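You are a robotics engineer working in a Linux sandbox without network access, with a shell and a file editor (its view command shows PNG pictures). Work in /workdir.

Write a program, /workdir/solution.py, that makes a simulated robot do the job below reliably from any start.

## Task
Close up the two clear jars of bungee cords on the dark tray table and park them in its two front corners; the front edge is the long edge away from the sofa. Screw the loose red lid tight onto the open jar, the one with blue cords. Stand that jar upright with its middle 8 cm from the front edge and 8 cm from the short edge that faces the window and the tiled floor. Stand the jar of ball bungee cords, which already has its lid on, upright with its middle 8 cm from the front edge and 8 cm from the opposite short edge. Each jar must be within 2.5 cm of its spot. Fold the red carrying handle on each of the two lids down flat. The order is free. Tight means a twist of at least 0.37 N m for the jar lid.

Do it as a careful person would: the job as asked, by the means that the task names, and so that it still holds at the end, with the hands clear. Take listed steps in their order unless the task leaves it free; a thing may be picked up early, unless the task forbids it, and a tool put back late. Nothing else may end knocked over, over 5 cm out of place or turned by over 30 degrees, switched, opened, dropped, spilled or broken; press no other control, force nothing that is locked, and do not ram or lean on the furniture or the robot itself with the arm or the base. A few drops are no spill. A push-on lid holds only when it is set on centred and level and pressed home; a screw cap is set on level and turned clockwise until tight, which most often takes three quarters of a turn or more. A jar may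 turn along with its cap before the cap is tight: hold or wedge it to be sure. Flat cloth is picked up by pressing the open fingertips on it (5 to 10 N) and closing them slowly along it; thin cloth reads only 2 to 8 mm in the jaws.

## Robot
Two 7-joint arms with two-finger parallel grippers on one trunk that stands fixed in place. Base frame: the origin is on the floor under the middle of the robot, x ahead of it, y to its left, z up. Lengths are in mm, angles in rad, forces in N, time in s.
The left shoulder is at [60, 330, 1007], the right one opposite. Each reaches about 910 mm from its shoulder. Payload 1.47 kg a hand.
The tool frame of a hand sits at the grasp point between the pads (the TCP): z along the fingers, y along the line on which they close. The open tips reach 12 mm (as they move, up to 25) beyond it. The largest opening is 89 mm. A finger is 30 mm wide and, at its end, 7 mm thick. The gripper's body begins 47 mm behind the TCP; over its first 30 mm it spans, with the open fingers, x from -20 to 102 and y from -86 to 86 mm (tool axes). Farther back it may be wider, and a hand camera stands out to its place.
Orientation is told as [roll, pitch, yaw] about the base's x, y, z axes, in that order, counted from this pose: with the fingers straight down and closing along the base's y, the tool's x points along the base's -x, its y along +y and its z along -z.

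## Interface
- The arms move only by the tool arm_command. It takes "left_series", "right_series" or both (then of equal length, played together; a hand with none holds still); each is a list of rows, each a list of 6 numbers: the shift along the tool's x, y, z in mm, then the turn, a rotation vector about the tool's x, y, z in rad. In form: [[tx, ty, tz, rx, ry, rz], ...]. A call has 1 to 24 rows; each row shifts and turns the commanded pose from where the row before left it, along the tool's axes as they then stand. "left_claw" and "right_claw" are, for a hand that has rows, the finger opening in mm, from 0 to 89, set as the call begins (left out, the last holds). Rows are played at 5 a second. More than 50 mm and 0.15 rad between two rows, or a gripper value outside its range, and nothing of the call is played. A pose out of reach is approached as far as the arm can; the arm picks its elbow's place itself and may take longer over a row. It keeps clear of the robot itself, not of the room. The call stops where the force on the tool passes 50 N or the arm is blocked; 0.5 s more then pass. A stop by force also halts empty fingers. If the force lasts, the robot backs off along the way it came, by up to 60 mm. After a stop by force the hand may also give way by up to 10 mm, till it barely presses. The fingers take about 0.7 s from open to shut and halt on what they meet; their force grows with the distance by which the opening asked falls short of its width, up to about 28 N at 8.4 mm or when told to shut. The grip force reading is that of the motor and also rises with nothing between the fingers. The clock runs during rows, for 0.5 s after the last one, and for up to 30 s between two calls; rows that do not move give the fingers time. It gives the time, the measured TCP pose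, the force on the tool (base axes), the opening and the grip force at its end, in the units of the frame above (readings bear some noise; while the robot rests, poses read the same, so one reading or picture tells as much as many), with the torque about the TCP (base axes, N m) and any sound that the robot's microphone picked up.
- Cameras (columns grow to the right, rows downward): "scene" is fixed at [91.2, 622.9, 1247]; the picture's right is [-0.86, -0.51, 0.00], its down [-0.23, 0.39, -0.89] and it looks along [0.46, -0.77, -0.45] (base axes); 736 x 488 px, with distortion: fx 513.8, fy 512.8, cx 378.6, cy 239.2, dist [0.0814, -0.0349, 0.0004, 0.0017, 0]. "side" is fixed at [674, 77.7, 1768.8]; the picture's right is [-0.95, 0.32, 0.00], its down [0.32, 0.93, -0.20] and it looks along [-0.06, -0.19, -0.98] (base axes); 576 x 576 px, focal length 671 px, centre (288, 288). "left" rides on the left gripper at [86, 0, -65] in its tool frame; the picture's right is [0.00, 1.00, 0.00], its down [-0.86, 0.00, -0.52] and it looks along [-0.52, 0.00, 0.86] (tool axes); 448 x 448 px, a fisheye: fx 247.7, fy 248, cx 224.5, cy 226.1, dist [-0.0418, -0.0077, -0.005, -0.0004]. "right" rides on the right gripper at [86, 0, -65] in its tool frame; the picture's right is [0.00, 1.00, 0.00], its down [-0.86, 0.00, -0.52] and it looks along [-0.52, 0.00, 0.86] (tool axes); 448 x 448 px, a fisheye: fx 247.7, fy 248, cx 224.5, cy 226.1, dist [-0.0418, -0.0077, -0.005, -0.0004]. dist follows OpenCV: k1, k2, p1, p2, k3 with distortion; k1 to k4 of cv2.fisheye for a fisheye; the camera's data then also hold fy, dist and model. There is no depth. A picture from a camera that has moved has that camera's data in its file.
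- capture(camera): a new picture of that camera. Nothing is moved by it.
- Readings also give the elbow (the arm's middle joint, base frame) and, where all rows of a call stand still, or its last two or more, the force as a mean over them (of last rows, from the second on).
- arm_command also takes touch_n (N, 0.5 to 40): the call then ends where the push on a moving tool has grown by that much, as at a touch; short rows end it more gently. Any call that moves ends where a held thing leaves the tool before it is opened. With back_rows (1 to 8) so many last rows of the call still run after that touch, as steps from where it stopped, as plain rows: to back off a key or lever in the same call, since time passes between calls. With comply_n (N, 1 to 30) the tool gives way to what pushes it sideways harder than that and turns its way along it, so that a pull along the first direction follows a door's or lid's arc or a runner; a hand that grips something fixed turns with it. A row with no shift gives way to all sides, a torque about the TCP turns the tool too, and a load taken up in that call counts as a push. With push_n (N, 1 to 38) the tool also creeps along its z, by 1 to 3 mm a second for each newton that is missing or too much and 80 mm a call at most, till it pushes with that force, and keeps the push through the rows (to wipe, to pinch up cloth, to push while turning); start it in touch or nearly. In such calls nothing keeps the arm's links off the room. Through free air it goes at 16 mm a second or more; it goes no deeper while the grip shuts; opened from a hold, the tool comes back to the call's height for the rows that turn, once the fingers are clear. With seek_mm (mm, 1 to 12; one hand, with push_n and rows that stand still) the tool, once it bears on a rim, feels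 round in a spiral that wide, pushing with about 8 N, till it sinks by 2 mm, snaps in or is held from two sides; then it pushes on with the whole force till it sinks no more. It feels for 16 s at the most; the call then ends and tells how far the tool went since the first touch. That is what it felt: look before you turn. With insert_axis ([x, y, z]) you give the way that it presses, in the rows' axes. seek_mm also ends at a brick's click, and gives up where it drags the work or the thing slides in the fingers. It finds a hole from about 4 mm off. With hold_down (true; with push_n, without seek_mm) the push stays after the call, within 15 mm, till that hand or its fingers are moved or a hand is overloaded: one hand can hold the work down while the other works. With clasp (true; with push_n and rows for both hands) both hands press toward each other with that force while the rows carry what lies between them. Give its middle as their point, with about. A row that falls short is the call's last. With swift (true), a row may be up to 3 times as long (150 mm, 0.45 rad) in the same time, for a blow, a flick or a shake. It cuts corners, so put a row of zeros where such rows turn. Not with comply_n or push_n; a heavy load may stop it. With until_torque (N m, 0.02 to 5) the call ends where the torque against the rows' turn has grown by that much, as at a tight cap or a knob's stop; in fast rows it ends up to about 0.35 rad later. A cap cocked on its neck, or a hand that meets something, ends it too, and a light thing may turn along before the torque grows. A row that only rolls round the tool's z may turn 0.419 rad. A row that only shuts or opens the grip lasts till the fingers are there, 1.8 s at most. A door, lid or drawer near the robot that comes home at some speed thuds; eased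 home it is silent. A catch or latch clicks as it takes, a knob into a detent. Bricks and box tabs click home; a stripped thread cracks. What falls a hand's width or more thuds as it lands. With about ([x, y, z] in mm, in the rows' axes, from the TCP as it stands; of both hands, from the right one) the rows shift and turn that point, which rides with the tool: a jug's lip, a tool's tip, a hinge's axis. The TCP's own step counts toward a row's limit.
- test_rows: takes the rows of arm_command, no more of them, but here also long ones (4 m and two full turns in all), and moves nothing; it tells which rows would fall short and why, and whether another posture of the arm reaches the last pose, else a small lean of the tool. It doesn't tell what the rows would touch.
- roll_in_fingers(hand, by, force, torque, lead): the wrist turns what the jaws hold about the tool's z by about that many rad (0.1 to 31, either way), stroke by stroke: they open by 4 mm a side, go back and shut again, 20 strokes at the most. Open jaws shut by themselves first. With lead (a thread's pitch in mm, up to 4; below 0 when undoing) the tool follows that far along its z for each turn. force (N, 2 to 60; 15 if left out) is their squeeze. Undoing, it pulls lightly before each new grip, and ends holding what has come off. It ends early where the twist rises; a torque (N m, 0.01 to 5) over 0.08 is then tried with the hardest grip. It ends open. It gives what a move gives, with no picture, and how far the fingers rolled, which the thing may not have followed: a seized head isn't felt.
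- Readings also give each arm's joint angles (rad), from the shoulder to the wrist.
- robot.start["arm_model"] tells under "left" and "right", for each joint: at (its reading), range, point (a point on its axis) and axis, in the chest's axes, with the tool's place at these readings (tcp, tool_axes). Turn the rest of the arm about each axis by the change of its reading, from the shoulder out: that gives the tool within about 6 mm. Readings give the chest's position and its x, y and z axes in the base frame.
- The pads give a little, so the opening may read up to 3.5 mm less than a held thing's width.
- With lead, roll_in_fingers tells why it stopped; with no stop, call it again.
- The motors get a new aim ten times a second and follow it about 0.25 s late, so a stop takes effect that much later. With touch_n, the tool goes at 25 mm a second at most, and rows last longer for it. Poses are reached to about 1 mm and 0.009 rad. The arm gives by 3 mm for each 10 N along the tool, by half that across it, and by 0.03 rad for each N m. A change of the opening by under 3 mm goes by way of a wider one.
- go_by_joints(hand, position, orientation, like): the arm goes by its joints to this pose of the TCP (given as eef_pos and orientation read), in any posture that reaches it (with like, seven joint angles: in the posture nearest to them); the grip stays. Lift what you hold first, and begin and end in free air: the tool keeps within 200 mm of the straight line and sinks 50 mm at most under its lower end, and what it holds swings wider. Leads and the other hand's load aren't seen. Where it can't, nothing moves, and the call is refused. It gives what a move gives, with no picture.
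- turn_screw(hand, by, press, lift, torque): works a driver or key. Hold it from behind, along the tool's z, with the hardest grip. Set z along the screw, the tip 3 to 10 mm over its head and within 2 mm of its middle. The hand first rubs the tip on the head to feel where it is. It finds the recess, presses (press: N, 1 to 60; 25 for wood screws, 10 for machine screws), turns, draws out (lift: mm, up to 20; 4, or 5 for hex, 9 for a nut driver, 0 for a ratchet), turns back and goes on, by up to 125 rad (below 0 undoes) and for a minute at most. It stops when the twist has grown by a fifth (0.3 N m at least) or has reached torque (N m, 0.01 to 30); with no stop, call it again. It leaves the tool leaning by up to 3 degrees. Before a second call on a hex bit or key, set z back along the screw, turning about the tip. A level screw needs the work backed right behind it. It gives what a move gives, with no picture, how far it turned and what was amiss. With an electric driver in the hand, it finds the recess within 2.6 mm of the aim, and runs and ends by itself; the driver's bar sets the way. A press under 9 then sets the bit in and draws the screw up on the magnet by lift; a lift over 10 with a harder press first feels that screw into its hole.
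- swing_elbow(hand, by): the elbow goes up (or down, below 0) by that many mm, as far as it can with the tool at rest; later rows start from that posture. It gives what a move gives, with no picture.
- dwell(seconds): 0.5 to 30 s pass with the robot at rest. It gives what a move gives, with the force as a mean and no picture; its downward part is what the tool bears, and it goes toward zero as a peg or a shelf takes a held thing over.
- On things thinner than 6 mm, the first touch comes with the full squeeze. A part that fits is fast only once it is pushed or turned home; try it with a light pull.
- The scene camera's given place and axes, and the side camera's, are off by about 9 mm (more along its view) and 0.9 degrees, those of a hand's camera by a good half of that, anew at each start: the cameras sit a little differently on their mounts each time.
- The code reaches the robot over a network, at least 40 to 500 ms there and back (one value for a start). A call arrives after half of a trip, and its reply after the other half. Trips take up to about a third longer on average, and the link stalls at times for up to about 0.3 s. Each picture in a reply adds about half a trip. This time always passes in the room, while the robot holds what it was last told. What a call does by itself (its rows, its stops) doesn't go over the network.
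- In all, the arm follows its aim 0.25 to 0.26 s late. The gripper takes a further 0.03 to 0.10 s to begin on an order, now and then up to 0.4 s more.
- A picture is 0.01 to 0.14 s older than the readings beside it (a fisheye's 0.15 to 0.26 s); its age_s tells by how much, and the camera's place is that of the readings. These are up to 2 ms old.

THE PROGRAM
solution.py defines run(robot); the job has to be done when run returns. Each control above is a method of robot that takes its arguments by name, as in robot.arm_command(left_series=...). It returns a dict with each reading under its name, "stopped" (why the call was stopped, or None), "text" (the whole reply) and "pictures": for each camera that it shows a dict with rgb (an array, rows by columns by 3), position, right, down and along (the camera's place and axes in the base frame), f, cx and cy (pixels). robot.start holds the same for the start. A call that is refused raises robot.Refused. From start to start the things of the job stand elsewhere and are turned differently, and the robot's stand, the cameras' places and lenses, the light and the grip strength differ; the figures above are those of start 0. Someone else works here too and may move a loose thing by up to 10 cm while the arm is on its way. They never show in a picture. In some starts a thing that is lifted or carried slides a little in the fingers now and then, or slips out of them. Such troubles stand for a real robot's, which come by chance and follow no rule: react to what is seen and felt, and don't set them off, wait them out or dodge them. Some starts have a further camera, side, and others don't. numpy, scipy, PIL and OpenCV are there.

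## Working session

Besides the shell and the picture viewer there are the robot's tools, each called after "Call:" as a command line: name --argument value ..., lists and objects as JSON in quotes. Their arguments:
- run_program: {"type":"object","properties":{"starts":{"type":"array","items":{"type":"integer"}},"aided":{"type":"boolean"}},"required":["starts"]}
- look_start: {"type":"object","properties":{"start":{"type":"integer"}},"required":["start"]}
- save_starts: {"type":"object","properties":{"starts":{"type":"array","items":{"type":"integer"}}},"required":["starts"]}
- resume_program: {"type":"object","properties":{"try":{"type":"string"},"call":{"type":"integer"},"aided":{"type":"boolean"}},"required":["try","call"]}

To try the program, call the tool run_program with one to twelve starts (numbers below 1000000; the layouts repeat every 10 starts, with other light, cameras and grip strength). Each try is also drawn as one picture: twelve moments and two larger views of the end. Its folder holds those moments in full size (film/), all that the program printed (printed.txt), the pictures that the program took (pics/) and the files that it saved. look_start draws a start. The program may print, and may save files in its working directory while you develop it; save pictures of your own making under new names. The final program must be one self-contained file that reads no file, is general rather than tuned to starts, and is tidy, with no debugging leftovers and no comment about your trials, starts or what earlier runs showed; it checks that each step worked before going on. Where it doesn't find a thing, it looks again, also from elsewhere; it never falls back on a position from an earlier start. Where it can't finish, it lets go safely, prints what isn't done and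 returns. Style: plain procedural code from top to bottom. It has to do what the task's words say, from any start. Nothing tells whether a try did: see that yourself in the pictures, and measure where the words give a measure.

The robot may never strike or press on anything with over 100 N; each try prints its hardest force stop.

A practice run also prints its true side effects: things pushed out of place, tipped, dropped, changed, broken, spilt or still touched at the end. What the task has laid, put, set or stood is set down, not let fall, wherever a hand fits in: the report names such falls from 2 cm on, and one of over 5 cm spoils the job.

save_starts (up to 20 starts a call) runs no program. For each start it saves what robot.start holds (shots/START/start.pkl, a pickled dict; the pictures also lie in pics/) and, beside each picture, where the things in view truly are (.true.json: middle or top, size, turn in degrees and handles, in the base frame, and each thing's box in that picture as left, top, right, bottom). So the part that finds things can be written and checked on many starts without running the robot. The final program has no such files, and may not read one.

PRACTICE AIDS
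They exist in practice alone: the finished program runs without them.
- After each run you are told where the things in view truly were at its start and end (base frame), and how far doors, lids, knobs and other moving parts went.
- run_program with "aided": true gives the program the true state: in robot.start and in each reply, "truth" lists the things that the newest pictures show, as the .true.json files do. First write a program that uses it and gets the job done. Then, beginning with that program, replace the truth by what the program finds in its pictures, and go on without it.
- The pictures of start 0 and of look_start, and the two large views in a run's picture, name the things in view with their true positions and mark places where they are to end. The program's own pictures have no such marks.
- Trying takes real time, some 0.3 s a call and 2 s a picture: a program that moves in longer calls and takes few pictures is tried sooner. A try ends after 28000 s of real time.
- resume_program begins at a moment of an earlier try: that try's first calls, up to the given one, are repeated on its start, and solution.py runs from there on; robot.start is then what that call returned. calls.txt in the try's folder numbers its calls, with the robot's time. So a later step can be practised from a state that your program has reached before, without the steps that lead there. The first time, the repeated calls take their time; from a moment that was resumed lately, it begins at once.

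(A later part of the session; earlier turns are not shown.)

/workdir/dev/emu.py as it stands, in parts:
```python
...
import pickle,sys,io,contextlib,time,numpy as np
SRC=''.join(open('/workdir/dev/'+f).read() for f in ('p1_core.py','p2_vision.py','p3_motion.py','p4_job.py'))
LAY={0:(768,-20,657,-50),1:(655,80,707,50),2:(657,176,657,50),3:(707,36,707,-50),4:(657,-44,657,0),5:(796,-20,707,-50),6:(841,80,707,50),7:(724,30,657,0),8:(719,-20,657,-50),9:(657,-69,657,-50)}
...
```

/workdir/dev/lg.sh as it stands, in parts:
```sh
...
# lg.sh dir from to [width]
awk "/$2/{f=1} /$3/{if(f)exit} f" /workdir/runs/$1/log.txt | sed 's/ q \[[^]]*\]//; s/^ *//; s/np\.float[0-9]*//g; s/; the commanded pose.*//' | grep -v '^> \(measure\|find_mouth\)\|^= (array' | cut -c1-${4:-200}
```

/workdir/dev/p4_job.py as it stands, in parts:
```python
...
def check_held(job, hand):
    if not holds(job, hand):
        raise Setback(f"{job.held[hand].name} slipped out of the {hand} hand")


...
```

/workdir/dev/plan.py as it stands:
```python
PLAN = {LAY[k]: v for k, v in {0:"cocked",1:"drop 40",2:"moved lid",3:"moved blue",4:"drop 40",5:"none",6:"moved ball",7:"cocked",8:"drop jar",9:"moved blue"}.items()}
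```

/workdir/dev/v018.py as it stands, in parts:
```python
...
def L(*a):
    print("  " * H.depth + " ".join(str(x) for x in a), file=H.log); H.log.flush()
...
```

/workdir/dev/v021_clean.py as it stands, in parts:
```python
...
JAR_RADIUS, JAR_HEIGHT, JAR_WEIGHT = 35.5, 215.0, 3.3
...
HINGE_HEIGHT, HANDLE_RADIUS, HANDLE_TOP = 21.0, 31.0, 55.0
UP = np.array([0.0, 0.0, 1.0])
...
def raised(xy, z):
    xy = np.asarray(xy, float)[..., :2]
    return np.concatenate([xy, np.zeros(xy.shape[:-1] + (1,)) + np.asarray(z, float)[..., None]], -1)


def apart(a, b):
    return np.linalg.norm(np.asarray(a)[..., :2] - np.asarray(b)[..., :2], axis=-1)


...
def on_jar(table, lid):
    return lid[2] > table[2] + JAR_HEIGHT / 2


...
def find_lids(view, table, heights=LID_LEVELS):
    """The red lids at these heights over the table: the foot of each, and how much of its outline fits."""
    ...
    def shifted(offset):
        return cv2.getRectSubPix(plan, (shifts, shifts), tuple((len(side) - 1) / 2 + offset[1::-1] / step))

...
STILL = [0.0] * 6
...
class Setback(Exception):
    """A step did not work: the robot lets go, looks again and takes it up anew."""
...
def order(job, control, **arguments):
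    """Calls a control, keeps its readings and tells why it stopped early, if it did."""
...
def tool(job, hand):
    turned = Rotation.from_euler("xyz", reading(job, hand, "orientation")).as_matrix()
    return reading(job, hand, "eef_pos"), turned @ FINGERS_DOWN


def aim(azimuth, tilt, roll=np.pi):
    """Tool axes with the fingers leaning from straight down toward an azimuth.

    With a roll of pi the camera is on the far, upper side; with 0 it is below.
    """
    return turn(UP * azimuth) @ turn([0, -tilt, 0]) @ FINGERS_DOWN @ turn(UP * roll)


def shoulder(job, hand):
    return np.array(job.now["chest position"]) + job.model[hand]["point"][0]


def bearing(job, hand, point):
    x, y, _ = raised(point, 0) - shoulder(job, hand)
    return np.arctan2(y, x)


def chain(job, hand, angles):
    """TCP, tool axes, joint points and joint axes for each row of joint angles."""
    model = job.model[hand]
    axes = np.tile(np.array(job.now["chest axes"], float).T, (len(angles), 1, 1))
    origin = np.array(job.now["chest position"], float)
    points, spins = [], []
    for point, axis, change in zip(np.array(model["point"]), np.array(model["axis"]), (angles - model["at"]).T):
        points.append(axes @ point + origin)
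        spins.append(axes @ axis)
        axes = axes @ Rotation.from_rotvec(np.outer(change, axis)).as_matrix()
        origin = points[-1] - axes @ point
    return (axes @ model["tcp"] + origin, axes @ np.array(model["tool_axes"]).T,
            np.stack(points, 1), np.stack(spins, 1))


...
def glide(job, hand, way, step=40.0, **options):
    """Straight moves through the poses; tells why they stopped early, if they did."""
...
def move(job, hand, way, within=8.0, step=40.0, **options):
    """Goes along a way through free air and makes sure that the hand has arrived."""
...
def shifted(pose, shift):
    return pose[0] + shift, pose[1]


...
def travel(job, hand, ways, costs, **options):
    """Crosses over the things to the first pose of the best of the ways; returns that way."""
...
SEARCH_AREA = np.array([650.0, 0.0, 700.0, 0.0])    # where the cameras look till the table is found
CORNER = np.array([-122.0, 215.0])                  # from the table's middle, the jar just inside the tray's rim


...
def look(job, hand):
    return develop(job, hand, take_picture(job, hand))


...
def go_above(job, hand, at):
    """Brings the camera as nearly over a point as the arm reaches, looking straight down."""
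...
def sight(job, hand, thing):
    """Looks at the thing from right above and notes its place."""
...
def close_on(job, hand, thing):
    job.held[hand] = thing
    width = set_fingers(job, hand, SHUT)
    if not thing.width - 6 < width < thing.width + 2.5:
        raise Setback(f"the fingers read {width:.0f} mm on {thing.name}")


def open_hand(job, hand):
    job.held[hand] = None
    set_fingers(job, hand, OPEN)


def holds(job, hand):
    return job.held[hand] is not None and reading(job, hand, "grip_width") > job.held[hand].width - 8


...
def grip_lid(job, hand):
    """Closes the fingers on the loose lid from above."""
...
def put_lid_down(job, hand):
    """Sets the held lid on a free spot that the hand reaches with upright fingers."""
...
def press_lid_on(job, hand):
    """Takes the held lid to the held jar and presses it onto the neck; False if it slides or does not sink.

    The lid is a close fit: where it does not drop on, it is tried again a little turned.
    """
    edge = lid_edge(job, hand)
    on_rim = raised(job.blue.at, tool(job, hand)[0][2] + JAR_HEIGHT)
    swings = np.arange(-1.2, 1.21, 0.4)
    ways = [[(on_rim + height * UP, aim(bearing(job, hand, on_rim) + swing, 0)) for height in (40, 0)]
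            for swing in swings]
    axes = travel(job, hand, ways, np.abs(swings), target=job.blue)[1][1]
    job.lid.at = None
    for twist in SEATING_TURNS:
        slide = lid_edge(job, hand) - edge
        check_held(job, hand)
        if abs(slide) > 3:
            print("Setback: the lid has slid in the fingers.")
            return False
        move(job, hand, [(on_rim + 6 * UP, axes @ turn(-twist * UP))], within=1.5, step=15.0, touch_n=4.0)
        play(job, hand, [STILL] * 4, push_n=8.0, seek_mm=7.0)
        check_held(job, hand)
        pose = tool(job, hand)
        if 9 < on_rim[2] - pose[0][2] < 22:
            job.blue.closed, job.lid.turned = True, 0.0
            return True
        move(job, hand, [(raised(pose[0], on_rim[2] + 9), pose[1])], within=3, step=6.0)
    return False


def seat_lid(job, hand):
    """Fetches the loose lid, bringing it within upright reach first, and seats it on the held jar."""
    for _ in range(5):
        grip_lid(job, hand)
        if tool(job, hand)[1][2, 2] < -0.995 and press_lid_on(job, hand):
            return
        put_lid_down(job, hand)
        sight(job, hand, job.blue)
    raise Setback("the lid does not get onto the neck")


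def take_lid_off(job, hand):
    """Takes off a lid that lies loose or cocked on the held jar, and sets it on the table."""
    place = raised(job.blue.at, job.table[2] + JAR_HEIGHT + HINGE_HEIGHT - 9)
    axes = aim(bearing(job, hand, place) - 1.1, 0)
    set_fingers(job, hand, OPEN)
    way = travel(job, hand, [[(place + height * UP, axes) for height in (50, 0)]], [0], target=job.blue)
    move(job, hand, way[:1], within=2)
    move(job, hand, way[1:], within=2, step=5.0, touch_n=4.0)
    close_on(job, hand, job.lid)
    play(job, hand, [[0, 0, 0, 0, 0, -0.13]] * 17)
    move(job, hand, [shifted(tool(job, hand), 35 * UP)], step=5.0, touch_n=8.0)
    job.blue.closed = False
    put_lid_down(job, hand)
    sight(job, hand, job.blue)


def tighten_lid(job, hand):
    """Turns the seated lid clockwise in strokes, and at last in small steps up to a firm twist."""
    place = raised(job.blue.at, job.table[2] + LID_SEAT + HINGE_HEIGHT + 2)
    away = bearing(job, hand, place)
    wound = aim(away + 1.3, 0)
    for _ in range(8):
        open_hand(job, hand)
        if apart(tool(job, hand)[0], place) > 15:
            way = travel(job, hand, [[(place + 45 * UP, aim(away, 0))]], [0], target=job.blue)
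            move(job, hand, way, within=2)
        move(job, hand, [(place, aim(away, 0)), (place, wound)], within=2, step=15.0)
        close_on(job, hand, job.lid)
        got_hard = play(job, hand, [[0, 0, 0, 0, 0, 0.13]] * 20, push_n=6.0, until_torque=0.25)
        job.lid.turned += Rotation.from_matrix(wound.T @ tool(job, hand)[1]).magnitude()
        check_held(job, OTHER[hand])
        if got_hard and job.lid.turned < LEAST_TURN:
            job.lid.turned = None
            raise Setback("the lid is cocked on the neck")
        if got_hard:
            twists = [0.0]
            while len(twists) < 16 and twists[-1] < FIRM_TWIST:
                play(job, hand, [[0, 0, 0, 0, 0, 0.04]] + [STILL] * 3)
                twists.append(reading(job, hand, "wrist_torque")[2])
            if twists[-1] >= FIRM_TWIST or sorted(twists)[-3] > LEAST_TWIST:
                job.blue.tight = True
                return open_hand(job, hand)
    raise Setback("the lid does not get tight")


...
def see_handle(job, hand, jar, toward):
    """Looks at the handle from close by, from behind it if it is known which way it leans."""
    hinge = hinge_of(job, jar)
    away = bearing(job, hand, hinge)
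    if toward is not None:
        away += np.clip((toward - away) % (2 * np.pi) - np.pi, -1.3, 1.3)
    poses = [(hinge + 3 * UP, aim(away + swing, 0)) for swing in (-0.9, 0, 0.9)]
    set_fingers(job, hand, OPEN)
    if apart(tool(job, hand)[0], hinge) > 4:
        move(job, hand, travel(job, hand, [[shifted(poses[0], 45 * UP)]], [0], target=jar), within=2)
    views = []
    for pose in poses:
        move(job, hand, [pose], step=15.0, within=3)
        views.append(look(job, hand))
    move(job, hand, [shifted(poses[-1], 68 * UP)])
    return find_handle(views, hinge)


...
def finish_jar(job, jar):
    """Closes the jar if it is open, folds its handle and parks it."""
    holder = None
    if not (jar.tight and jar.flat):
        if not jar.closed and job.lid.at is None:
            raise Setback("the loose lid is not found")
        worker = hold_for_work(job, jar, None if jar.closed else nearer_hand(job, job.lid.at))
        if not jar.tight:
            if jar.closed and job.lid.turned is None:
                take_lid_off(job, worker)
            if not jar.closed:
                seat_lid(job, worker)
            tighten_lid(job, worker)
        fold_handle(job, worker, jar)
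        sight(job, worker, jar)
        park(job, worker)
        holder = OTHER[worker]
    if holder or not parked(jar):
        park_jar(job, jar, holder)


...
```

```bash
cd /workdir/dev; awk '/> press_lid_on/{n++} n==2' ../runs/022_start27/log.txt | sed 's/ q \[[^]]*\]//; s/; the commanded pose.*//; s/ball\[[^]]*\]//; s/^ *//; s/np\.float[0-9]*//g' | grep -v 'lid_edge' | cut -c1-230 | head -40; echo; grep -h until_torque ../runs/021_start4[0-3]/log.txt | sed 's/ q \[[^]]*\]//; s/^ *//' | cut -c1-190
```

```text
> press_lid_on right
#267 cap 54 right blue[588.  -5. 767.]  bh[ 553. -180.  681.]
= 23.75
#268 t532 arm r 10  [550.8, -180.2, 954.5] F [-0.6, 0.3, 0.1] Tz 0.0 w 76.0 
#269 t535 arm r 7  [588.3, -7.2, 935.7] F [-0.3, 0.2, -0.8] Tz 0.01 w 76.0 
#271 cap 55 right blue[588.  -5. 767.]  bh[590.  -6. 935.]
= 24.0
#272 t539 arm r 3 {'touch_n': 4.0} [586.7, -6.5, 902.5] F [0.6, 0.4, 0.2] Tz 0.02 w 76.0 
#273 t557 arm r 4 {'push_n': 8.0, 'seek_mm': 7.0} [590.7, -0.9, 896.1] F [-0.7, -2.2, 6.8] Tz -0.03 w 76.0 
#274 t558 arm r 2  [590.2, -1.0, 899.9] F [-0.9, -0.9, -1.0] Tz 0.0 w 76.0 
#275 t558 arm r 1  [590.8, -1.4, 906.1] F [-0.7, 0.5, -0.4] Tz -0.01 w 76.0 
#277 cap 56 right blue[587.  -5. 768.]  bh[593.   0. 905.]
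= 24.25
#278 t562 arm r 3 {'touch_n': 4.0} [587.2, -6.6, 903.0] F [-0.1, 0.0, -0.2] Tz -0.01 w 76.0 
#279 t565 arm r 4 {'push_n': 8.0, 'seek_mm': 7.0} [587.1, -4.8, 887.2] F [0.4, 0.2, 0.4] Tz -0.02 w 76.0 stopped in row 4 (right hand): it sank and bears again, or is held from two sides
= True
> tighten_lid right
#280 t567 arm r 5 {'right_claw': 89.0} [587.1, -4.7, 887.3] F [-0.4, -0.2, -0.4] Tz 0.01 w 88.8 
#281 t570 arm r 13  [587.4, -5.8, 879.7] F [-1.0, 0.1, 0.6] Tz -0.01 w 88.8 
#282 t572 arm r 5 {'right_claw': 0.0} [588.2, -6.1, 880.5] F [0.9, 0.1, 3.3] Tz -0.01 w 77.1 
#283 t573 arm r 20 {'push_n': 6.0, 'until_torque': 0.25} [588.0, -6.2, 880.3] F [1.5, 0.3, 0.8] Tz 0.03 w 77.1 stopped in row 2 (right hand): the torque grew by the amount asked
!! the lid is cocked on the neck
> clear_hands
> let_go right
#284 t575 arm r 5 {'right_claw': 89.0} [587.9, -6.1, 880.4] F [0.1, 0.3, 0.2] Tz 0.03 w 88.9 
#285 t577 arm r 5  [587.5, -6.0, 996.9] F [0.4, 0.0, -0.3] Tz 0.02 w 88.9 
#286 t579 go_ r 0  [449.9, -450.6, 1079.4] F [0.4, 0.1, -0.5] Tz -0.01 w 88.9 
> let_go left
#287 t581 arm l 5 {'left_claw': 89.0} [586.4, -2.3, 800.1] F [0.3, -0.2, 0.5] Tz -0.04 w 88.9 
#288 t583 arm l 7  [557.3, 89.2, 804.1] F [0.2, 1.3, 0.5] Tz -0.01 w 88.9 
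#289 t586 arm l 10  [557.6, 90.5, 1062.2] F [-0.6, -0.2, -0.1] Tz 0.04 w 88.9 
#290 t589 go_ l 0  [450.0, 450.5, 1080.1] F [-0.2, 0.5, -0.8] Tz -0.05 w 88.9 
> let_go right
> let_go left

#114 t257 arm l 20 {'push_n': 6.0, 'until_torque': 0.25} [585.3, -17.9, 878.7] F [2.9, 1.9, 5.6] Tz 0.05 w 76.1 
#119 t273 arm l 20 {'push_n': 6.0, 'until_torque': 0.25} [585.2, -17.8, 879.6] F [2.3, 0.6, 4.6] Tz 0.08 w 76.1 
#124 t286 arm l 20 {'push_n': 6.0, 'until_torque': 0.25} [584.3, -18.9, 881.0] F [0.2, 0.8, 0.6] Tz -0.29 w 76.1 stopped in row 8 (left hand): the torque grew by the amount asked; the comman
#187 t425 arm l 20 {'push_n': 6.0, 'until_torque': 0.25} [604.3, 51.3, 878.4] F [-0.1, 3.8, 6.1] Tz 0.07 w 73.5 
#192 t441 arm l 20 {'push_n': 6.0, 'until_torque': 0.25} [603.5, 50.6, 879.6] F [-1.5, 2.1, 6.4] Tz 0.1 w 74.3 
#197 t454 arm l 20 {'push_n': 6.0, 'until_torque': 0.25} [602.3, 49.0, 880.1] F [-0.1, 1.3, 0.6] Tz -0.33 w 74.7 stopped in row 8 (left hand): the torque grew by the amount asked; the comman
#104 t244 arm l 20 {'push_n': 6.0, 'until_torque': 0.25} [588.5, 116.0, 879.0] F [-1.1, 0.9, 5.8] Tz 0.04 w 75.9 
#109 t259 arm l 20 {'push_n': 6.0, 'until_torque': 0.25} [588.3, 116.7, 878.2] F [-0.7, 1.4, 6.2] Tz 0.08 w 76.4 
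#114 t272 arm l 20 {'push_n': 6.0, 'until_torque': 0.25} [588.7, 116.1, 880.4] F [-0.3, 0.5, -0.2] Tz -0.25 w 75.7 stopped in row 8 (left hand): the torque grew by the amount asked; the comm
#104 t226 arm l 20 {'push_n': 6.0, 'until_torque': 0.25} [601.8, 19.7, 876.9] F [0.8, 3.6, 4.9] Tz 0.06 w 73.9 
#109 t240 arm l 20 {'push_n': 6.0, 'until_torque': 0.25} [601.9, 18.8, 878.7] F [-0.2, 2.3, 6.2] Tz 0.06 w 74.8 
#114 t251 arm l 20 {'push_n': 6.0, 'until_torque': 0.25} [601.1, 18.3, 879.7] F [-1.2, 0.5, 0.3] Tz -0.31 w 74.9 stopped in row 8 (left hand): the torque grew by the amount asked; the comman
```

```bash
cd /workdir/dev; cat > /tmp/d.py <<'E'
import glob,re,numpy as np
ok=[];no=[]
for d in sorted(glob.glob('/workdir/runs/01[789]_start*')+glob.glob('/workdir/runs/02[012]_start*')):
    try: L=open(d+'/log.txt').read().split('\n')
    except FileNotFoundError: continue
    z0=None
    for i,l in enumerate(L):
        p=re.search(r'\[([\d.-]+), ([\d.-]+), ([\d.-]+)\] F',l)
        if not p: continue
        z=float(p[3])
        if "_claw': 0.0" in l and z<700: z0=z
        if 'seek_mm' in l and z0:
            nxt=' '.join(L[i+1:i+3])
            (ok if 'tighten_lid' in nxt else no).append(round(z0+215-z,1))
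print(sorted(ok)); print(sorted(no))
E
python3 - < /tmp/d.py
```

```text
[9.5, 12.0, 12.3, 13.1, 13.4, 13.5, 13.6, 13.7, 13.7, 13.7, 13.8, 13.8, 13.8, 13.8, 13.8, 13.9, 13.9, 13.9, 13.9, 13.9, 13.9, 13.9, 13.9, 14.0, 14.0, 14.0, 14.0, 14.0, 14.0, 14.0, 14.0, 14.0, 14.1, 14.1, 14.1, 14.1, 14.1, 14.1, 14.2, 14.2, 14.2, 14.2, 14.2, 14.3, 14.3, 14.3, 14.5, 14.8]
[-0.6, -0.4, -0.4, -0.4, -0.3, -0.2, -0.1, -0.1, -0.1, -0.1, 0.0, 0.0, 0.1, 0.1, 0.1, 0.2, 0.2, 0.2, 0.3, 0.3, 0.3, 0.4, 0.5, 0.5, 0.6, 0.6, 0.7, 0.7, 3.0, 5.1, 5.9]
```

```bash
cd /workdir/dev; cat > /tmp/e.py <<'E'
s=open('p4_job.py').read()
def rep(a,b):
    global s
    assert s.count(a)==1,(s.count(a),a)
    s=s.replace(a,b)
rep("for height in (40, 0)]\n            for swing in swings]","for height in (14, 0)]\n            for swing in swings]")
rep("if 9 < on_rim[2]","if 11 < on_rim[2]")
a=s.index("def seat_lid"); b=s.index("def tighten_lid")
s=s[:a]+'''def take_lid_off(job, hand):
    """Lifts off a lid that lies loose, askew or cocked on the held jar, gripping it across its slant."""
    open_hand(job, hand)
    go_above(job, hand, job.blue.at)
    feet = [foot for foot, _ in find_lids(look(job, hand), job.table)
            if on_jar(job.table, foot) and apart(foot, job.blue.at) < 30]
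    if not feet:
        raise Setback("the loose lid is neither in the hand nor on the jar")
    place = raised(feet[0], job.table[2] + JAR_HEIGHT + HINGE_HEIGHT - 9)
    x, y, _ = place - job.blue.at
    axes = in_line_with(job, hand, place, np.arctan2(y, x))
    way = travel(job, hand, [[(place + height * UP, axes) for height in (50, 0)]], [0], target=job.blue)
    move(job, hand, way[:1], within=2)
    move(job, hand, way[1:], within=2, step=5.0, touch_n=4.0)
    close_on(job, hand, job.lid)
    if glide(job, hand, way[:1], step=5.0, touch_n=6.0):
        order(job, "roll_in_fingers", hand=hand, by=-7.0, lead=-4.0)
        close_on(job, hand, job.lid)
        move(job, hand, [shifted(tool(job, hand), 35 * UP)], step=5.0, touch_n=8.0)
    job.blue.closed = False


def seat_lid(job, hand):
    """Seats the lid on the held jar; one that is out of upright reach or goes on badly is set down and taken anew."""
    for _ in range(6):
        if job.blue.closed:
            take_lid_off(job, hand)
        else:
            grip_lid(job, hand)
            try:
                if tool(job, hand)[1][2, 2] < -0.995 and press_lid_on(job, hand):
                    return
            except Setback as setback:
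                if holds(job, hand):
                    raise
                print(f"Setback: {setback}.")
                take_lid_off(job, hand)
        put_lid_down(job, hand)
        sight(job, hand, job.blue)
    raise Setback("the lid does not get onto the neck")


'''+s[b:]
rep('''            if jar.closed and job.lid.turned is None:
                take_lid_off(job, worker)
            if not jar.closed:
                seat_lid(job, worker)
''','''            if job.lid.turned is None:
                seat_lid(job, worker)
''')
rep('''    away = bearing(job, hand, hinge)
    axes = aim(away + (toward - away) % np.pi - np.pi / 2, 0)
''','''    axes = in_line_with(job, hand, hinge, toward + np.pi / 2)
''')
rep('''CORNER = np.array([-122.0, 215.0])                  # from the table's middle, the jar just inside the tray's rim
''','''# A front corner's spot from the table's middle, the jar just inside the tray's rim. The robot faces the sofa
# across the table, so the front edge is the near one.
CORNER = np.array([-122.0, 215.0])
''')
open('p4_job.py','w').write(s)
s=open('p3_motion.py').read()
rep('''def chain(job''','''def in_line_with(job, hand, point, azimuth):
    """Tool axes with upright fingers that close across an azimuth, the camera on the side away from the shoulder."""
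    away = bearing(job, hand, point)
    return aim(away + (azimuth - away + np.pi / 2) % np.pi - np.pi / 2, 0)


def chain(job''')
open('p3_motion.py','w').write(s)
E
python3 /tmp/e.py
cat > inj.py <<'E'

# ================= dev fault injection (by layout)
INJ = SimpleNamespace(kind=None, done=False, fake=None)
def once(kind):
    if INJ.kind == kind and not INJ.done:
        INJ.done = True; L("### inject", kind); print("inject", kind); return True
_survey = survey
def survey(job):
    _survey(job)
    if INJ.kind is None:
        key = min(PLAN, key=lambda k: apart(np.array(k), job.blue.at)); INJ.kind = PLAN[key]
_edge = lid_edge
def lid_edge(job, hand):
    if tool(job, hand)[0][2] > job.table[2] + 200:
        if once("drop shut"):
            play(job, hand, [STILL] * 5, claw=89.0); play(job, hand, [STILL] * 5, claw=0.0)
        if once("drop open"):
            play(job, hand, [STILL] * 5, claw=89.0); job.held[hand] = None
            raise Setback("injected slip")
    return _edge(job, hand)
_play = play
def play(job, hand, rows, claw=None, **o):
    if "until_torque" in o and once("cocked"):
        _play(job, hand, rows[:10], claw, **o); return "injected"
    return _play(job, hand, rows, claw, **o)
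LAY = {0: (768, -20), 1: (655, 80), 2: (657, 176), 3: (707, 36), 4: (657, -44), 5: (796, -20), 6: (841, 80), 7: (724, 30), 8: (719, -20), 9: (657, -69)}
_fold = fold_handle
def fold_handle(job, hand, jar):
    print("lid tight; test ends"); raise SystemExit
_run2 = run
def run(robot):
    try: _run2(robot)
    except SystemExit: pass
ATTEMPTS = 2
E
echo 'PLAN = {LAY[k]: v for k, v in {0:"cocked",1:"drop open",2:"drop open",3:"drop shut",4:"drop open",5:"none",6:"none",7:"cocked",8:"drop shut",9:"drop shut"}.items()}' > plan.py
timeout 200 python3 emu.py 0:10 plain; ./mk.sh p1_core.py p2_vision.py p3_motion.py p4_job.py h.py inj.py plan.py
```

```text
0 ok  calls 174 cpu 27 gap 29  
1 ok  calls 161 cpu 23 gap 32  
2 ok  calls 163 cpu 19 gap 27  
3 ok  calls 161 cpu 19 gap 31  
4 ok  calls 162 cpu 21 gap 27  
5 ok  calls 172 cpu 21 gap 29  
6 ok  calls 172 cpu 22 gap 23  
7 ok  calls 163 cpu 22 gap 21  
8 ok  calls 162 cpu 25 gap 28  
9 ok  calls 162 cpu 25 gap 30  
```

Call:
run_program --starts '[21,22,23,24,27,28,29,20]' --aided true

```text
start 21: the program ran to its end; ended at 253 s after 132 calls; force stops 0; side effects: jar/cap on the floor; jar/cap was dropped, not set down; picture: runs/023_start21/film.png
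truly, at the start (base frame, mm): blue-cord bungee jar middle [655.0, 80.0, 767.0], turned -90.0 degrees; tray table top [707.0, 50.0, 660.0], turned -90.0 degrees; blue-cord bungee jar handle middle [617.0, 200.0, 702.0], turned to 90.0 degrees (shut 0.0, open 100.0); ball bungee jar middle [685.0, -100.0, 767.0], turned -90.0 degrees; ball bungee jar handle middle [685.0, -101.0, 899.0], turned to 90.0 degrees (shut 0.0, open 100.0); jar lid middle [685.0, -100.0, 868.0], turned -90.0 degrees; strapped blue-cord bungee bundle middle [655.0, 80.0, 754.0], turned -2.0 degrees
truly, at the end (base frame, mm): blue-cord bungee jar middle [603.0, 49.0, 767.0], turned -89.0 degrees; tray table top [707.0, 50.0, 660.0], turned -90.0 degrees; blue-cord bungee jar handle middle [343.0, -209.0, 42.0], turned to 87.2 degrees (shut 0.0, open 100.0); ball bungee jar middle [685.0, -100.0, 767.0], turned -90.0 degrees; ball bungee jar handle middle [685.0, -101.0, 899.0], turned to 90.0 degrees (shut 0.0, open 100.0)
truly, parts that move: blue-cord bungee jar handle turns from 0 (shut) to 100 (open) degrees: 90 at the start, 87.2 to 90 on the way, 87.2 at the end; ball bungee jar handle turns from 0 (shut) to 100 (open) degrees: 90 at the start, 90 to 90 on the way, 90 at the end
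inject drop open
Setback: injected slip.
Setback: the loose lid is neither in the hand nor on the jar.
Setback: the loose lid is not found.
Not done: the loose lid is not screwed tight; the handle of the jar of blue cords is not folded; the jar of blue cords is not in its corner; the handle of the jar of ball cords is not folded; the jar of ball cords is not in its corner.
calls 132 pics 29 t 253 cpu 26

start 22: the program ran to its end; ended at 382 s after 176 calls; force stops 0; side effects: none; picture: runs/023_start22/film.png
truly, at the start (base frame, mm): blue-cord bungee jar middle [657.0, 176.0, 767.0], turned -90.0 degrees; tray table top [657.0, 50.0, 660.0], turned -90.0 degrees; blue-cord bungee jar handle middle [619.0, 296.0, 702.0], turned to 90.0 degrees (shut 0.0, open 100.0); ball bungee jar middle [687.0, -4.0, 767.0], turned -90.0 degrees; ball bungee jar handle middle [687.0, -5.0, 899.0], turned to 90.0 degrees (shut 0.0, open 100.0); jar lid middle [687.0, -4.0, 868.0], turned -90.0 degrees; strapped ball bungee bundle middle [687.0, -4.0, 754.0], turned -58.0 degrees
truly, at the end (base frame, mm): blue-cord bungee jar middle [515.0, 153.0, 767.0], turned -65.0 degrees; tray table top [657.0, 50.0, 660.0], turned -90.0 degrees; blue-cord bungee jar handle middle [622.0, 42.0, 670.0], turned to 87.9 degrees (shut 0.0, open 100.0); ball bungee jar middle [687.0, -4.0, 767.0], turned -90.0 degrees; ball bungee jar handle middle [687.0, -5.0, 899.0], turned to 90.0 degrees (shut 0.0, open 100.0); strapped blue-cord bungee bundle middle [515.0, 154.0, 754.0], turned 25.0 degrees
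truly, parts that move: blue-cord bungee jar handle turns from 0 (shut) to 100 (open) degrees: 90 at the start, 87.9 to 90 on the way, 87.9 at the end; ball bungee jar handle turns from 0 (shut) to 100 (open) degrees: 90 at the start, 90 to 90 on the way, 90 at the end
inject drop open
Setback: injected slip.
Setback: the loose lid is neither in the hand nor on the jar.
Setback: the left hand finds no clear way.
Not done: the loose lid is not screwed tight; the handle of the jar of blue cords is not folded; the jar of blue cords is not in its corner; the handle of the jar of ball cords is not folded; the jar of ball cords is not in its corner.
calls 176 pics 37 t 382 cpu 34

start 23: the program ran to its end; ended at 404 s after 198 calls; force stops 0; side effects: none; picture: runs/023_start23/film.png
truly, at the start (base frame, mm): blue-cord bungee jar middle [707.0, 36.0, 767.0], turned -90.0 degrees; tray table top [707.0, -50.0, 660.0], turned -90.0 degrees; blue-cord bungee jar handle middle [669.0, 156.0, 702.0], turned to 90.0 degrees (shut 0.0, open 100.0); ball bungee jar middle [737.0, -144.0, 767.0], turned -90.0 degrees; ball bungee jar handle middle [737.0, -145.0, 899.0], turned to 90.0 degrees (shut 0.0, open 100.0); jar lid middle [737.0, -144.0, 868.0], turned -90.0 degrees
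truly, at the end (base frame, mm): blue-cord bungee jar middle [568.0, -17.0, 767.0], turned -89.0 degrees; tray table top [707.0, -50.0, 660.0], turned -90.0 degrees; blue-cord bungee jar handle middle [686.0, 100.0, 670.0], turned to 91.7 degrees (shut 0.0, open 100.0); ball bungee jar middle [737.0, -144.0, 767.0], turned -90.0 degrees; ball bungee jar handle middle [737.0, -145.0, 899.0], turned to 90.0 degrees (shut 0.0, open 100.0)
truly, parts that move: blue-cord bungee jar handle turns from 0 (shut) to 100 (open) degrees: 90 at the start, 90 to 91.7 on the way, 91.7 at the end; ball bungee jar handle turns from 0 (shut) to 100 (open) degrees: 90 at the start, 90 to 90 on the way, 90 at the end
inject drop shut
Setback: the lid has slid in the fingers.
Setback: the left hand was held up on its way (stopped in row 1 (left hand): the held thing left the tool; the commanded pose is now the measured one).
Setback: the lid is not found at rest.
Not done: the loose lid is not screwed tight; the handle of the jar of blue cords is not folded; the jar of blue cords is not in its corner; the handle of the jar of ball cords is not folded; the jar of ball cords is not in its corner.
calls 198 pics 42 t 404 cpu 35

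start 24: the program ran to its end; ended at 393 s after 203 calls; force stops 0; side effects: none; picture: runs/023_start24/film.png
truly, at the start (base frame, mm): blue-cord bungee jar middle [657.0, -44.0, 767.0], turned -90.0 degrees; tray table top [657.0, 0.0, 660.0], turned -90.0 degrees; blue-cord bungee jar handle middle [619.0, 76.0, 702.0], turned to 90.0 degrees (shut 0.0, open 100.0); ball bungee jar middle [687.0, -224.0, 767.0], turned -90.0 degrees; ball bungee jar handle middle [687.0, -225.0, 899.0], turned to 90.0 degrees (shut 0.0, open 100.0); strapped blue-cord bungee bundle middle [657.0, -44.0, 754.0], turned -2.0 degrees; jar lid middle [687.0, -224.0, 868.0], turned -90.0 degrees
truly, at the end (base frame, mm): blue-cord bungee jar middle [518.0, -2.0, 767.0], turned -60.0 degrees; tray table top [657.0, 0.0, 660.0], turned -90.0 degrees; blue-cord bungee jar handle middle [597.0, -101.0, 671.0], turned to 76.2 degrees (shut 0.0, open 100.0); ball bungee jar middle [687.0, -224.0, 767.0], turned -90.0 degrees; ball bungee jar handle middle [687.0, -225.0, 899.0], turned to 90.0 degrees (shut 0.0, open 100.0); jar lid middle [687.0, -224.0, 868.0], turned -90.0 degrees
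truly, parts that move: blue-cord bungee jar handle turns from 0 (shut) to 100 (open) degrees: 90 at the start, 76.1 to 96.7 on the way, 76.2 at the end; ball bungee jar handle turns from 0 (shut) to 100 (open) degrees: 90 at the start, 90 to 90 on the way, 90 at the end
inject drop open
Setback: injected slip.
Setback: the loose lid is neither in the hand nor on the jar.
Setback: the fingers read 65 mm on the loose lid.
Not done: the loose lid is not screwed tight; the handle of the jar of blue cords is not folded; the jar of blue cords is not in its corner; the handle of the jar of ball cords is not folded; the jar of ball cords is not in its corner.
calls 203 pics 42 t 393 cpu 37

start 27: the program ran to its end; ended at 423 s after 185 calls; force stops 0; side effects: none; picture: runs/023_start27/film.png
truly, at the start (base frame, mm): blue-cord bungee jar middle [724.0, 30.0, 767.0], turned -90.0 degrees; tray table top [657.0, 0.0, 660.0], turned -90.0 degrees; blue-cord bungee jar handle middle [686.0, 150.0, 702.0], turned to 90.0 degrees (shut 0.0, open 100.0); ball bungee jar middle [754.0, -150.0, 767.0], turned -90.0 degrees; ball bungee jar handle middle [754.0, -151.0, 899.0], turned to 90.0 degrees (shut 0.0, open 100.0)
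truly, at the end (base frame, mm): blue-cord bungee jar middle [587.0, -8.0, 767.0], turned -66.0 degrees; tray table top [657.0, 0.0, 660.0], turned -90.0 degrees; blue-cord bungee jar handle middle [586.0, -7.0, 905.0], turned to 90.0 degrees (shut 0.0, open 100.0); ball bungee jar middle [754.0, -150.0, 767.0], turned -90.0 degrees; ball bungee jar handle middle [754.0, -151.0, 899.0], turned to 90.0 degrees (shut 0.0, open 100.0)
truly, parts that move: blue-cord bungee jar handle turns from 0 (shut) to 100 (open) degrees: 90 at the start, 90 to 90 on the way, 90 at the end; ball bungee jar handle turns from 0 (shut) to 100 (open) degrees: 90 at the start, 90 to 90 on the way, 90 at the end
inject cocked
Setback: the lid is cocked on the neck.
Setback: the right hand was held up on its way (stopped in row 4 (right hand): the force on the tool changed by as much as was asked; the commanded pose now lies on the row's line, as far along as the tool got).
Not done: the loose lid is not screwed tight; the handle of the jar of blue cords is not folded; the jar of blue cords is not in its corner; the handle of the jar of ball cords is not folded; the jar of ball cords is not in its corner.
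calls 185 pics 36 t 423 cpu 31

start 28: the program ran to its end; ended at 402 s after 160 calls; force stops 0; side effects: jar is still touched; picture: runs/023_start28/film.png
truly, at the start (base frame, mm): blue-cord bungee jar middle [719.0, -20.0, 767.0], turned -90.0 degrees; tray table top [657.0, -50.0, 660.0], turned -90.0 degrees; blue-cord bungee jar handle middle [681.0, 100.0, 702.0], turned to 90.0 degrees (shut 0.0, open 100.0); ball bungee jar middle [749.0, -200.0, 767.0], turned -90.0 degrees; ball bungee jar handle middle [749.0, -201.0, 899.0], turned to 90.0 degrees (shut 0.0, open 100.0); jar lid middle [749.0, -200.0, 868.0], turned -90.0 degrees
truly, at the end (base frame, mm): blue-cord bungee jar middle [586.0, -18.0, 767.0], turned -73.0 degrees; tray table top [657.0, -50.0, 660.0], turned -90.0 degrees; blue-cord bungee jar handle middle [585.0, -18.0, 899.0], turned to 90.0 degrees (shut 0.0, open 100.0); ball bungee jar middle [749.0, -200.0, 767.0], turned -90.0 degrees; ball bungee jar handle middle [749.0, -201.0, 899.0], turned to 90.0 degrees (shut 0.0, open 100.0); jar lid middle [586.0, -18.0, 868.0], turned -92.0 degrees; strapped blue-cord bungee bundle middle [586.0, -18.0, 754.0], turned 17.0 degrees; jar lid middle [749.0, -200.0, 868.0], turned -90.0 degrees; strapped ball bungee bundle middle [749.0, -200.0, 754.0], turned -58.0 degrees
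truly, parts that move: blue-cord bungee jar handle turns from 0 (shut) to 100 (open) degrees: 90 at the start, 90 to 90.1 on the way, 90 at the end; ball bungee jar handle turns from 0 (shut) to 100 (open) degrees: 90 at the start, 90 to 90 on the way, 90 at the end
inject drop shut
Setback: the loose lid slipped out of the left hand.
lid tight; test ends
calls 160 pics 27 t 402 cpu 26

start 29: the program ran to its end; ended at 252 s after 136 calls; force stops 0; side effects: jar/cap on the floor; jar/cap was dropped, not set down; picture: runs/023_start29/film.png
truly, at the start (base frame, mm): blue-cord bungee jar middle [657.0, -69.0, 767.0], turned -90.0 degrees; tray table top [657.0, -50.0, 660.0], turned -90.0 degrees; blue-cord bungee jar handle middle [619.0, 51.0, 702.0], turned to 90.0 degrees (shut 0.0, open 100.0); ball bungee jar middle [687.0, -249.0, 767.0], turned -90.0 degrees; ball bungee jar handle middle [687.0, -250.0, 899.0], turned to 90.0 degrees (shut 0.0, open 100.0); jar lid middle [687.0, -249.0, 868.0], turned -90.0 degrees
truly, at the end (base frame, mm): blue-cord bungee jar middle [519.0, -89.0, 767.0], turned -75.0 degrees; tray table top [657.0, -50.0, 660.0], turned -90.0 degrees; blue-cord bungee jar handle middle [394.0, -12.0, 21.0], turned to 0.1 degrees (shut 0.0, open 100.0); ball bungee jar middle [687.0, -249.0, 767.0], turned -90.0 degrees; ball bungee jar handle middle [687.0, -250.0, 899.0], turned to 90.0 degrees (shut 0.0, open 100.0); jar lid middle [687.0, -249.0, 868.0], turned -90.0 degrees
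truly, parts that move: blue-cord bungee jar handle turns from 0 (shut) to 100 (open) degrees: 90 at the start, 0 to 90 on the way, 0.1 at the end; ball bungee jar handle turns from 0 (shut) to 100 (open) degrees: 90 at the start, 90 to 90 on the way, 90 at the end
inject drop shut
Setback: the loose lid slipped out of the left hand.
Setback: the loose lid is neither in the hand nor on the jar.
Setback: the loose lid is not found.
Not done: the loose lid is not screwed tight; the handle of the jar of blue cords is not folded; the jar of blue cords is not in its corner; the handle of the jar of ball cords is not folded; the jar of ball cords is not in its corner.
calls 136 pics 30 t 252 cpu 30

start 20: the program ran to its end; ended at 416 s after 204 calls; force stops 0; side effects: none; picture: runs/023_start20/film.png
truly, at the start (base frame, mm): blue-cord bungee jar middle [768.0, -20.0, 767.0], turned -90.0 degrees; tray table top [657.0, -50.0, 660.0], turned -90.0 degrees; blue-cord bungee jar handle middle [730.0, 100.0, 702.0], turned to 90.0 degrees (shut 0.0, open 100.0); ball bungee jar middle [798.0, -200.0, 767.0], turned -90.0 degrees; ball bungee jar handle middle [798.0, -201.0, 899.0], turned to 90.0 degrees (shut 0.0, open 100.0)
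truly, at the end (base frame, mm): blue-cord bungee jar middle [585.0, -56.0, 767.0], turned -72.0 degrees; tray table top [657.0, -50.0, 660.0], turned -90.0 degrees; blue-cord bungee jar handle middle [585.0, -55.0, 905.0], turned to 90.0 degrees (shut 0.0, open 100.0); ball bungee jar middle [798.0, -200.0, 767.0], turned -90.0 degrees; ball bungee jar handle middle [798.0, -201.0, 899.0], turned to 90.0 degrees (shut 0.0, open 100.0)
truly, parts that move: blue-cord bungee jar handle turns from 0 (shut) to 100 (open) degrees: 90 at the start, 90 to 90 on the way, 90 at the end; ball bungee jar handle turns from 0 (shut) to 100 (open) degrees: 90 at the start, 90 to 90 on the way, 90 at the end
inject cocked
Setback: the lid is cocked on the neck.
Setback: the right hand was held up on its way (stopped in row 4 (right hand): the force on the tool changed by as much as was asked; the commanded pose now lies on the row's line, as far along as the tool got).
Not done: the loose lid is not screwed tight; the handle of the jar of blue cords is not folded; the jar of blue cords is not in its corner; the handle of the jar of ball cords is not folded; the jar of ball cords is not in its corner.
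calls 204 pics 39 t 416 cpu 31
```

```bash
cd /workdir/dev; cp v021_clean.py ../solution.py; for s in 20 27; do echo "=== $s"; awk '/> take_lid_off/{f=1;n=0} f{print; n++} n>13{f=0}' ../runs/023_start$s/log.txt | sed 's/ q \[[^]]*\]//; s/; the commanded pose.*//; s/ball\[[^]]*\]//; s/^ *//' | cut -c1-260 | tail -11; done; grep -n "roll" ../runs/023_start27/calls.txt | cut -c1-400
```

```text
=== 20
#189 t342 arm r 7  [586.3, -55.1, 935.8] F [-0.3, 0.0, 0.6] Tz -0.01 w 88.6 
#190 t343 arm r 1  [585.5, -54.7, 937.3] F [-0.7, 0.2, 0.3] Tz -0.02 w 88.6 
#191 t346 arm r 11 {'touch_n': 4.0} [585.4, -55.1, 887.3] F [0.5, 0.2, 0.5] Tz 0.01 w 88.6 
#192 t348 arm r 5 {'right_claw': 0.0} [585.4, -55.1, 887.4] F [-2.3, 1.0, 2.2] Tz 0.0 w 76.1 
#193 t349 arm r 10 {'touch_n': 6.0} [585.0, -55.2, 887.6] F [-0.9, 0.5, -0.3] Tz 0.02 w 76.1 stopped in row 3 (right hand): the force on the tool changed by as much as was asked
#194 t396 rol r 0 {'by': -7.0, 'lead': -4.0} [584.7, -53.4, 893.8] F [-0.6, -0.6, -0.5] Tz 0.02 w 89.0 
#195 t398 arm r 5 {'right_claw': 0.0} [584.8, -53.4, 894.0] F [-0.5, 0.9, -0.1] Tz -0.13 w 75.9 
#196 t399 arm r 8 {'touch_n': 8.0} [584.6, -54.4, 896.7] F [-0.3, -0.2, -2.4] Tz -0.03 w 75.9 stopped in row 4 (right hand): the force on the tool changed by as much as was asked
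!! the right hand was held up on its way (stopped in row 4 (right hand): the force on the tool changed by as much as was asked
!! the right hand was held up on its way (stopped in row 4 (right hand): the force on the tool changed by as much as was asked
> clear_hands
=== 27
#170 t341 arm r 6  [585.8, -6.7, 936.6] F [-0.5, 0.2, 0.4] Tz 0.01 w 88.3 
#171 t342 arm r 1  [585.4, -6.5, 936.4] F [-0.9, 0.0, -1.3] Tz -0.02 w 88.3 
#172 t345 arm r 10 {'touch_n': 4.0} [585.4, -5.5, 887.7] F [-0.7, -0.1, -0.3] Tz -0.03 w 88.3 
#173 t347 arm r 5 {'right_claw': 0.0} [585.4, -5.8, 888.1] F [-0.3, -0.1, 0.2] Tz 0.0 w 75.5 
#174 t348 arm r 10 {'touch_n': 6.0} [585.3, -6.6, 888.4] F [0.1, -1.4, -2.0] Tz 0.03 w 75.5 stopped in row 3 (right hand): the force on the tool changed by as much as was asked
#175 t402 rol r 0 {'by': -7.0, 'lead': -4.0} [585.8, -5.4, 893.9] F [0.1, 1.0, 0.2] Tz 0.03 w 88.7 
#176 t404 arm r 5 {'right_claw': 0.0} [585.7, -5.3, 894.0] F [-0.1, -0.3, 1.3] Tz 0.03 w 73.8 
#177 t406 arm r 8 {'touch_n': 8.0} [586.0, -6.0, 897.3] F [-0.6, 0.6, -3.2] Tz -0.06 w 73.8 stopped in row 4 (right hand): the force on the tool changed by as much as was asked
!! the right hand was held up on its way (stopped in row 4 (right hand): the force on the tool changed by as much as was asked
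!! the right hand was held up on its way (stopped in row 4 (right hand): the force on the tool changed by as much as was asked
> clear_hands
175:175 402.1 s roll_in_fingers
```

```bash
cd /workdir/dev; cat > /tmp/e.py <<'E'
s=open('p4_job.py').read()
def rep(a,b):
    global s
    assert s.count(a)==1,(s.count(a),a)
    s=s.replace(a,b)
rep("for height in (14, 0)]\n            for swing in swings]","for height in (40, 0)]\n            for swing in swings]")
a=s.index("def take_lid_off"); b=s.index("def seat_lid")
s=s[:a]+'''def take_lid_off(job, hand):
    """Lifts off a lid that lies loose, askew or cocked on the held jar, undoing it bit by bit where it hangs."""
    open_hand(job, hand)
    go_above(job, hand, job.blue.at)
    feet = [foot for foot, _ in find_lids(look(job, hand), job.table)
            if on_jar(job.table, foot) and apart(foot, job.blue.at) < 30]
    if not feet:
        raise Setback("the loose lid is neither in the hand nor on the jar")
    place = raised(feet[0], job.table[2] + JAR_HEIGHT + HINGE_HEIGHT - 9)
    x, y, _ = place - job.blue.at
    axes = in_line_with(job, hand, place, np.arctan2(y, x) if np.hypot(x, y) > 5 else bearing(job, hand, place) - 1.4)
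    above, grip = travel(job, hand, [[(place + height * UP, axes) for height in (50, 0)]], [0], target=job.blue)
    move(job, hand, [above], within=2)
    move(job, hand, [grip], within=2, step=5.0, touch_n=4.0)
    close_on(job, hand, job.lid)
    for _ in range(17):
        if not glide(job, hand, [(above[0], tool(job, hand)[1])], step=3.0, touch_n=6.0):
            job.blue.closed = False
            return
        check_held(job, hand)
        play(job, hand, [[0, 0, 0, 0, 0, -0.17]])
    raise Setback("the lid does not come off the neck")


'''+s[b:]
open('p4_job.py','w').write(s)
E
python3 /tmp/e.py
echo 'PLAN = {LAY[k]: v for k, v in {0:"cocked",1:"cocked",2:"none",3:"none",4:"none",5:"none",6:"none",7:"cocked",8:"none",9:"none"}.items()}' > plan.py; sed -i 's/^ATTEMPTS = 2/ATTEMPTS = 3/' inj.py
./mk.sh p1_core.py p2_vision.py p3_motion.py p4_job.py h.py inj.py plan.py; python3 -m py_compile ../solution.py
```

```text
(no output)
```

Call:
run_program --starts '[20,21,27]' --aided true

```text
start 20: the program ran to its end; ended at 608 s after 330 calls; force stops 0; side effects: jar is still touched; picture: runs/024_start20/film.png
truly, at the start (base frame, mm): blue-cord bungee jar middle [768.0, -20.0, 767.0], turned -90.0 degrees; tray table top [657.0, -50.0, 660.0], turned -90.0 degrees; blue-cord bungee jar handle middle [730.0, 100.0, 702.0], turned to 90.0 degrees (shut 0.0, open 100.0); ball bungee jar middle [798.0, -200.0, 767.0], turned -90.0 degrees; ball bungee jar handle middle [798.0, -201.0, 899.0], turned to 90.0 degrees (shut 0.0, open 100.0)
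truly, at the end (base frame, mm): blue-cord bungee jar middle [623.0, -53.0, 767.0], turned -76.0 degrees; tray table top [657.0, -50.0, 660.0], turned -90.0 degrees; blue-cord bungee jar handle middle [621.0, -53.0, 899.0], turned to 90.0 degrees (shut 0.0, open 100.0); ball bungee jar middle [798.0, -200.0, 767.0], turned -90.0 degrees; ball bungee jar handle middle [798.0, -201.0, 899.0], turned to 90.0 degrees (shut 0.0, open 100.0); jar lid middle [623.0, -53.0, 868.0], turned -91.0 degrees; strapped blue-cord bungee bundle middle [623.0, -53.0, 754.0], turned 14.0 degrees; jar lid middle [798.0, -200.0, 868.0], turned -90.0 degrees; strapped ball bungee bundle middle [798.0, -200.0, 754.0], turned -58.0 degrees
truly, parts that move: blue-cord bungee jar handle turns from 0 (shut) to 100 (open) degrees: 90 at the start, 90 to 90 on the way, 90 at the end; ball bungee jar handle turns from 0 (shut) to 100 (open) degrees: 90 at the start, 90 to 90 on the way, 90 at the end
inject cocked
Setback: the lid is cocked on the neck.
Setback: the jar of blue cords is not where it was last seen.
lid tight; test ends
calls 330 pics 60 t 608 cpu 52

start 21: the program ran to its end; ended at 637 s after 347 calls; force stops 0; side effects: jar is still touched; picture: runs/024_start21/film.png
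truly, at the start (base frame, mm): blue-cord bungee jar middle [655.0, 80.0, 767.0], turned -90.0 degrees; tray table top [707.0, 50.0, 660.0], turned -90.0 degrees; blue-cord bungee jar handle middle [617.0, 200.0, 702.0], turned to 90.0 degrees (shut 0.0, open 100.0); ball bungee jar middle [685.0, -100.0, 767.0], turned -90.0 degrees; ball bungee jar handle middle [685.0, -101.0, 899.0], turned to 90.0 degrees (shut 0.0, open 100.0); jar lid middle [685.0, -100.0, 868.0], turned -90.0 degrees; strapped blue-cord bungee bundle middle [655.0, 80.0, 754.0], turned -2.0 degrees
truly, at the end (base frame, mm): blue-cord bungee jar middle [566.0, 15.0, 768.0], turned -17.0 degrees; tray table top [707.0, 50.0, 660.0], turned -90.0 degrees; blue-cord bungee jar handle middle [567.0, 13.0, 899.0], turned to 90.0 degrees (shut 0.0, open 100.0); ball bungee jar middle [685.0, -100.0, 767.0], turned -90.0 degrees; ball bungee jar handle middle [685.0, -101.0, 899.0], turned to 90.0 degrees (shut 0.0, open 100.0); jar lid middle [567.0, 15.0, 868.0], turned 17.0 degrees; strapped blue-cord bungee bundle middle [566.0, 15.0, 754.0], turned 73.0 degrees; jar lid middle [685.0, -100.0, 868.0], turned -90.0 degrees; strapped ball bungee bundle middle [685.0, -100.0, 754.0], turned -58.0 degrees
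truly, parts that move: blue-cord bungee jar handle turns from 0 (shut) to 100 (open) degrees: 90 at the start, 90 to 90 on the way, 90 at the end; ball bungee jar handle turns from 0 (shut) to 100 (open) degrees: 90 at the start, 90 to 90 on the way, 90 at the end
inject cocked
Setback: the lid is cocked on the neck.
Setback: the lid does not come off the neck.
lid tight; test ends
calls 347 pics 59 t 637 cpu 43

start 27: the program ran to its end; ended at 647 s after 320 calls; force stops 0; side effects: jar is still touched; picture: runs/024_start27/film.png
truly, at the start (base frame, mm): blue-cord bungee jar middle [724.0, 30.0, 767.0], turned -90.0 degrees; tray table top [657.0, 0.0, 660.0], turned -90.0 degrees; blue-cord bungee jar handle middle [686.0, 150.0, 702.0], turned to 90.0 degrees (shut 0.0, open 100.0); ball bungee jar middle [754.0, -150.0, 767.0], turned -90.0 degrees; ball bungee jar handle middle [754.0, -151.0, 899.0], turned to 90.0 degrees (shut 0.0, open 100.0)
truly, at the end (base frame, mm): blue-cord bungee jar middle [551.0, 30.0, 767.0], turned -75.0 degrees; tray table top [657.0, 0.0, 660.0], turned -90.0 degrees; blue-cord bungee jar handle middle [550.0, 30.0, 899.0], turned to 90.0 degrees (shut 0.0, open 100.0); ball bungee jar middle [754.0, -150.0, 767.0], turned -90.0 degrees; ball bungee jar handle middle [754.0, -151.0, 899.0], turned to 90.0 degrees (shut 0.0, open 100.0); jar lid middle [551.0, 30.0, 868.0], turned -73.0 degrees; strapped blue-cord bungee bundle middle [551.0, 30.0, 754.0], turned 15.0 degrees; jar lid middle [754.0, -150.0, 868.0], turned -90.0 degrees; strapped ball bungee bundle middle [754.0, -150.0, 754.0], turned -58.0 degrees
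truly, parts that move: blue-cord bungee jar handle turns from 0 (shut) to 100 (open) degrees: 90 at the start, 90 to 90 on the way, 90 at the end; ball bungee jar handle turns from 0 (shut) to 100 (open) degrees: 90 at the start, 90 to 90 on the way, 90 at the end
inject cocked
Setback: the lid is cocked on the neck.
Setback: the jar of blue cords is not where it was last seen.
lid tight; test ends
calls 320 pics 58 t 646 cpu 48
```

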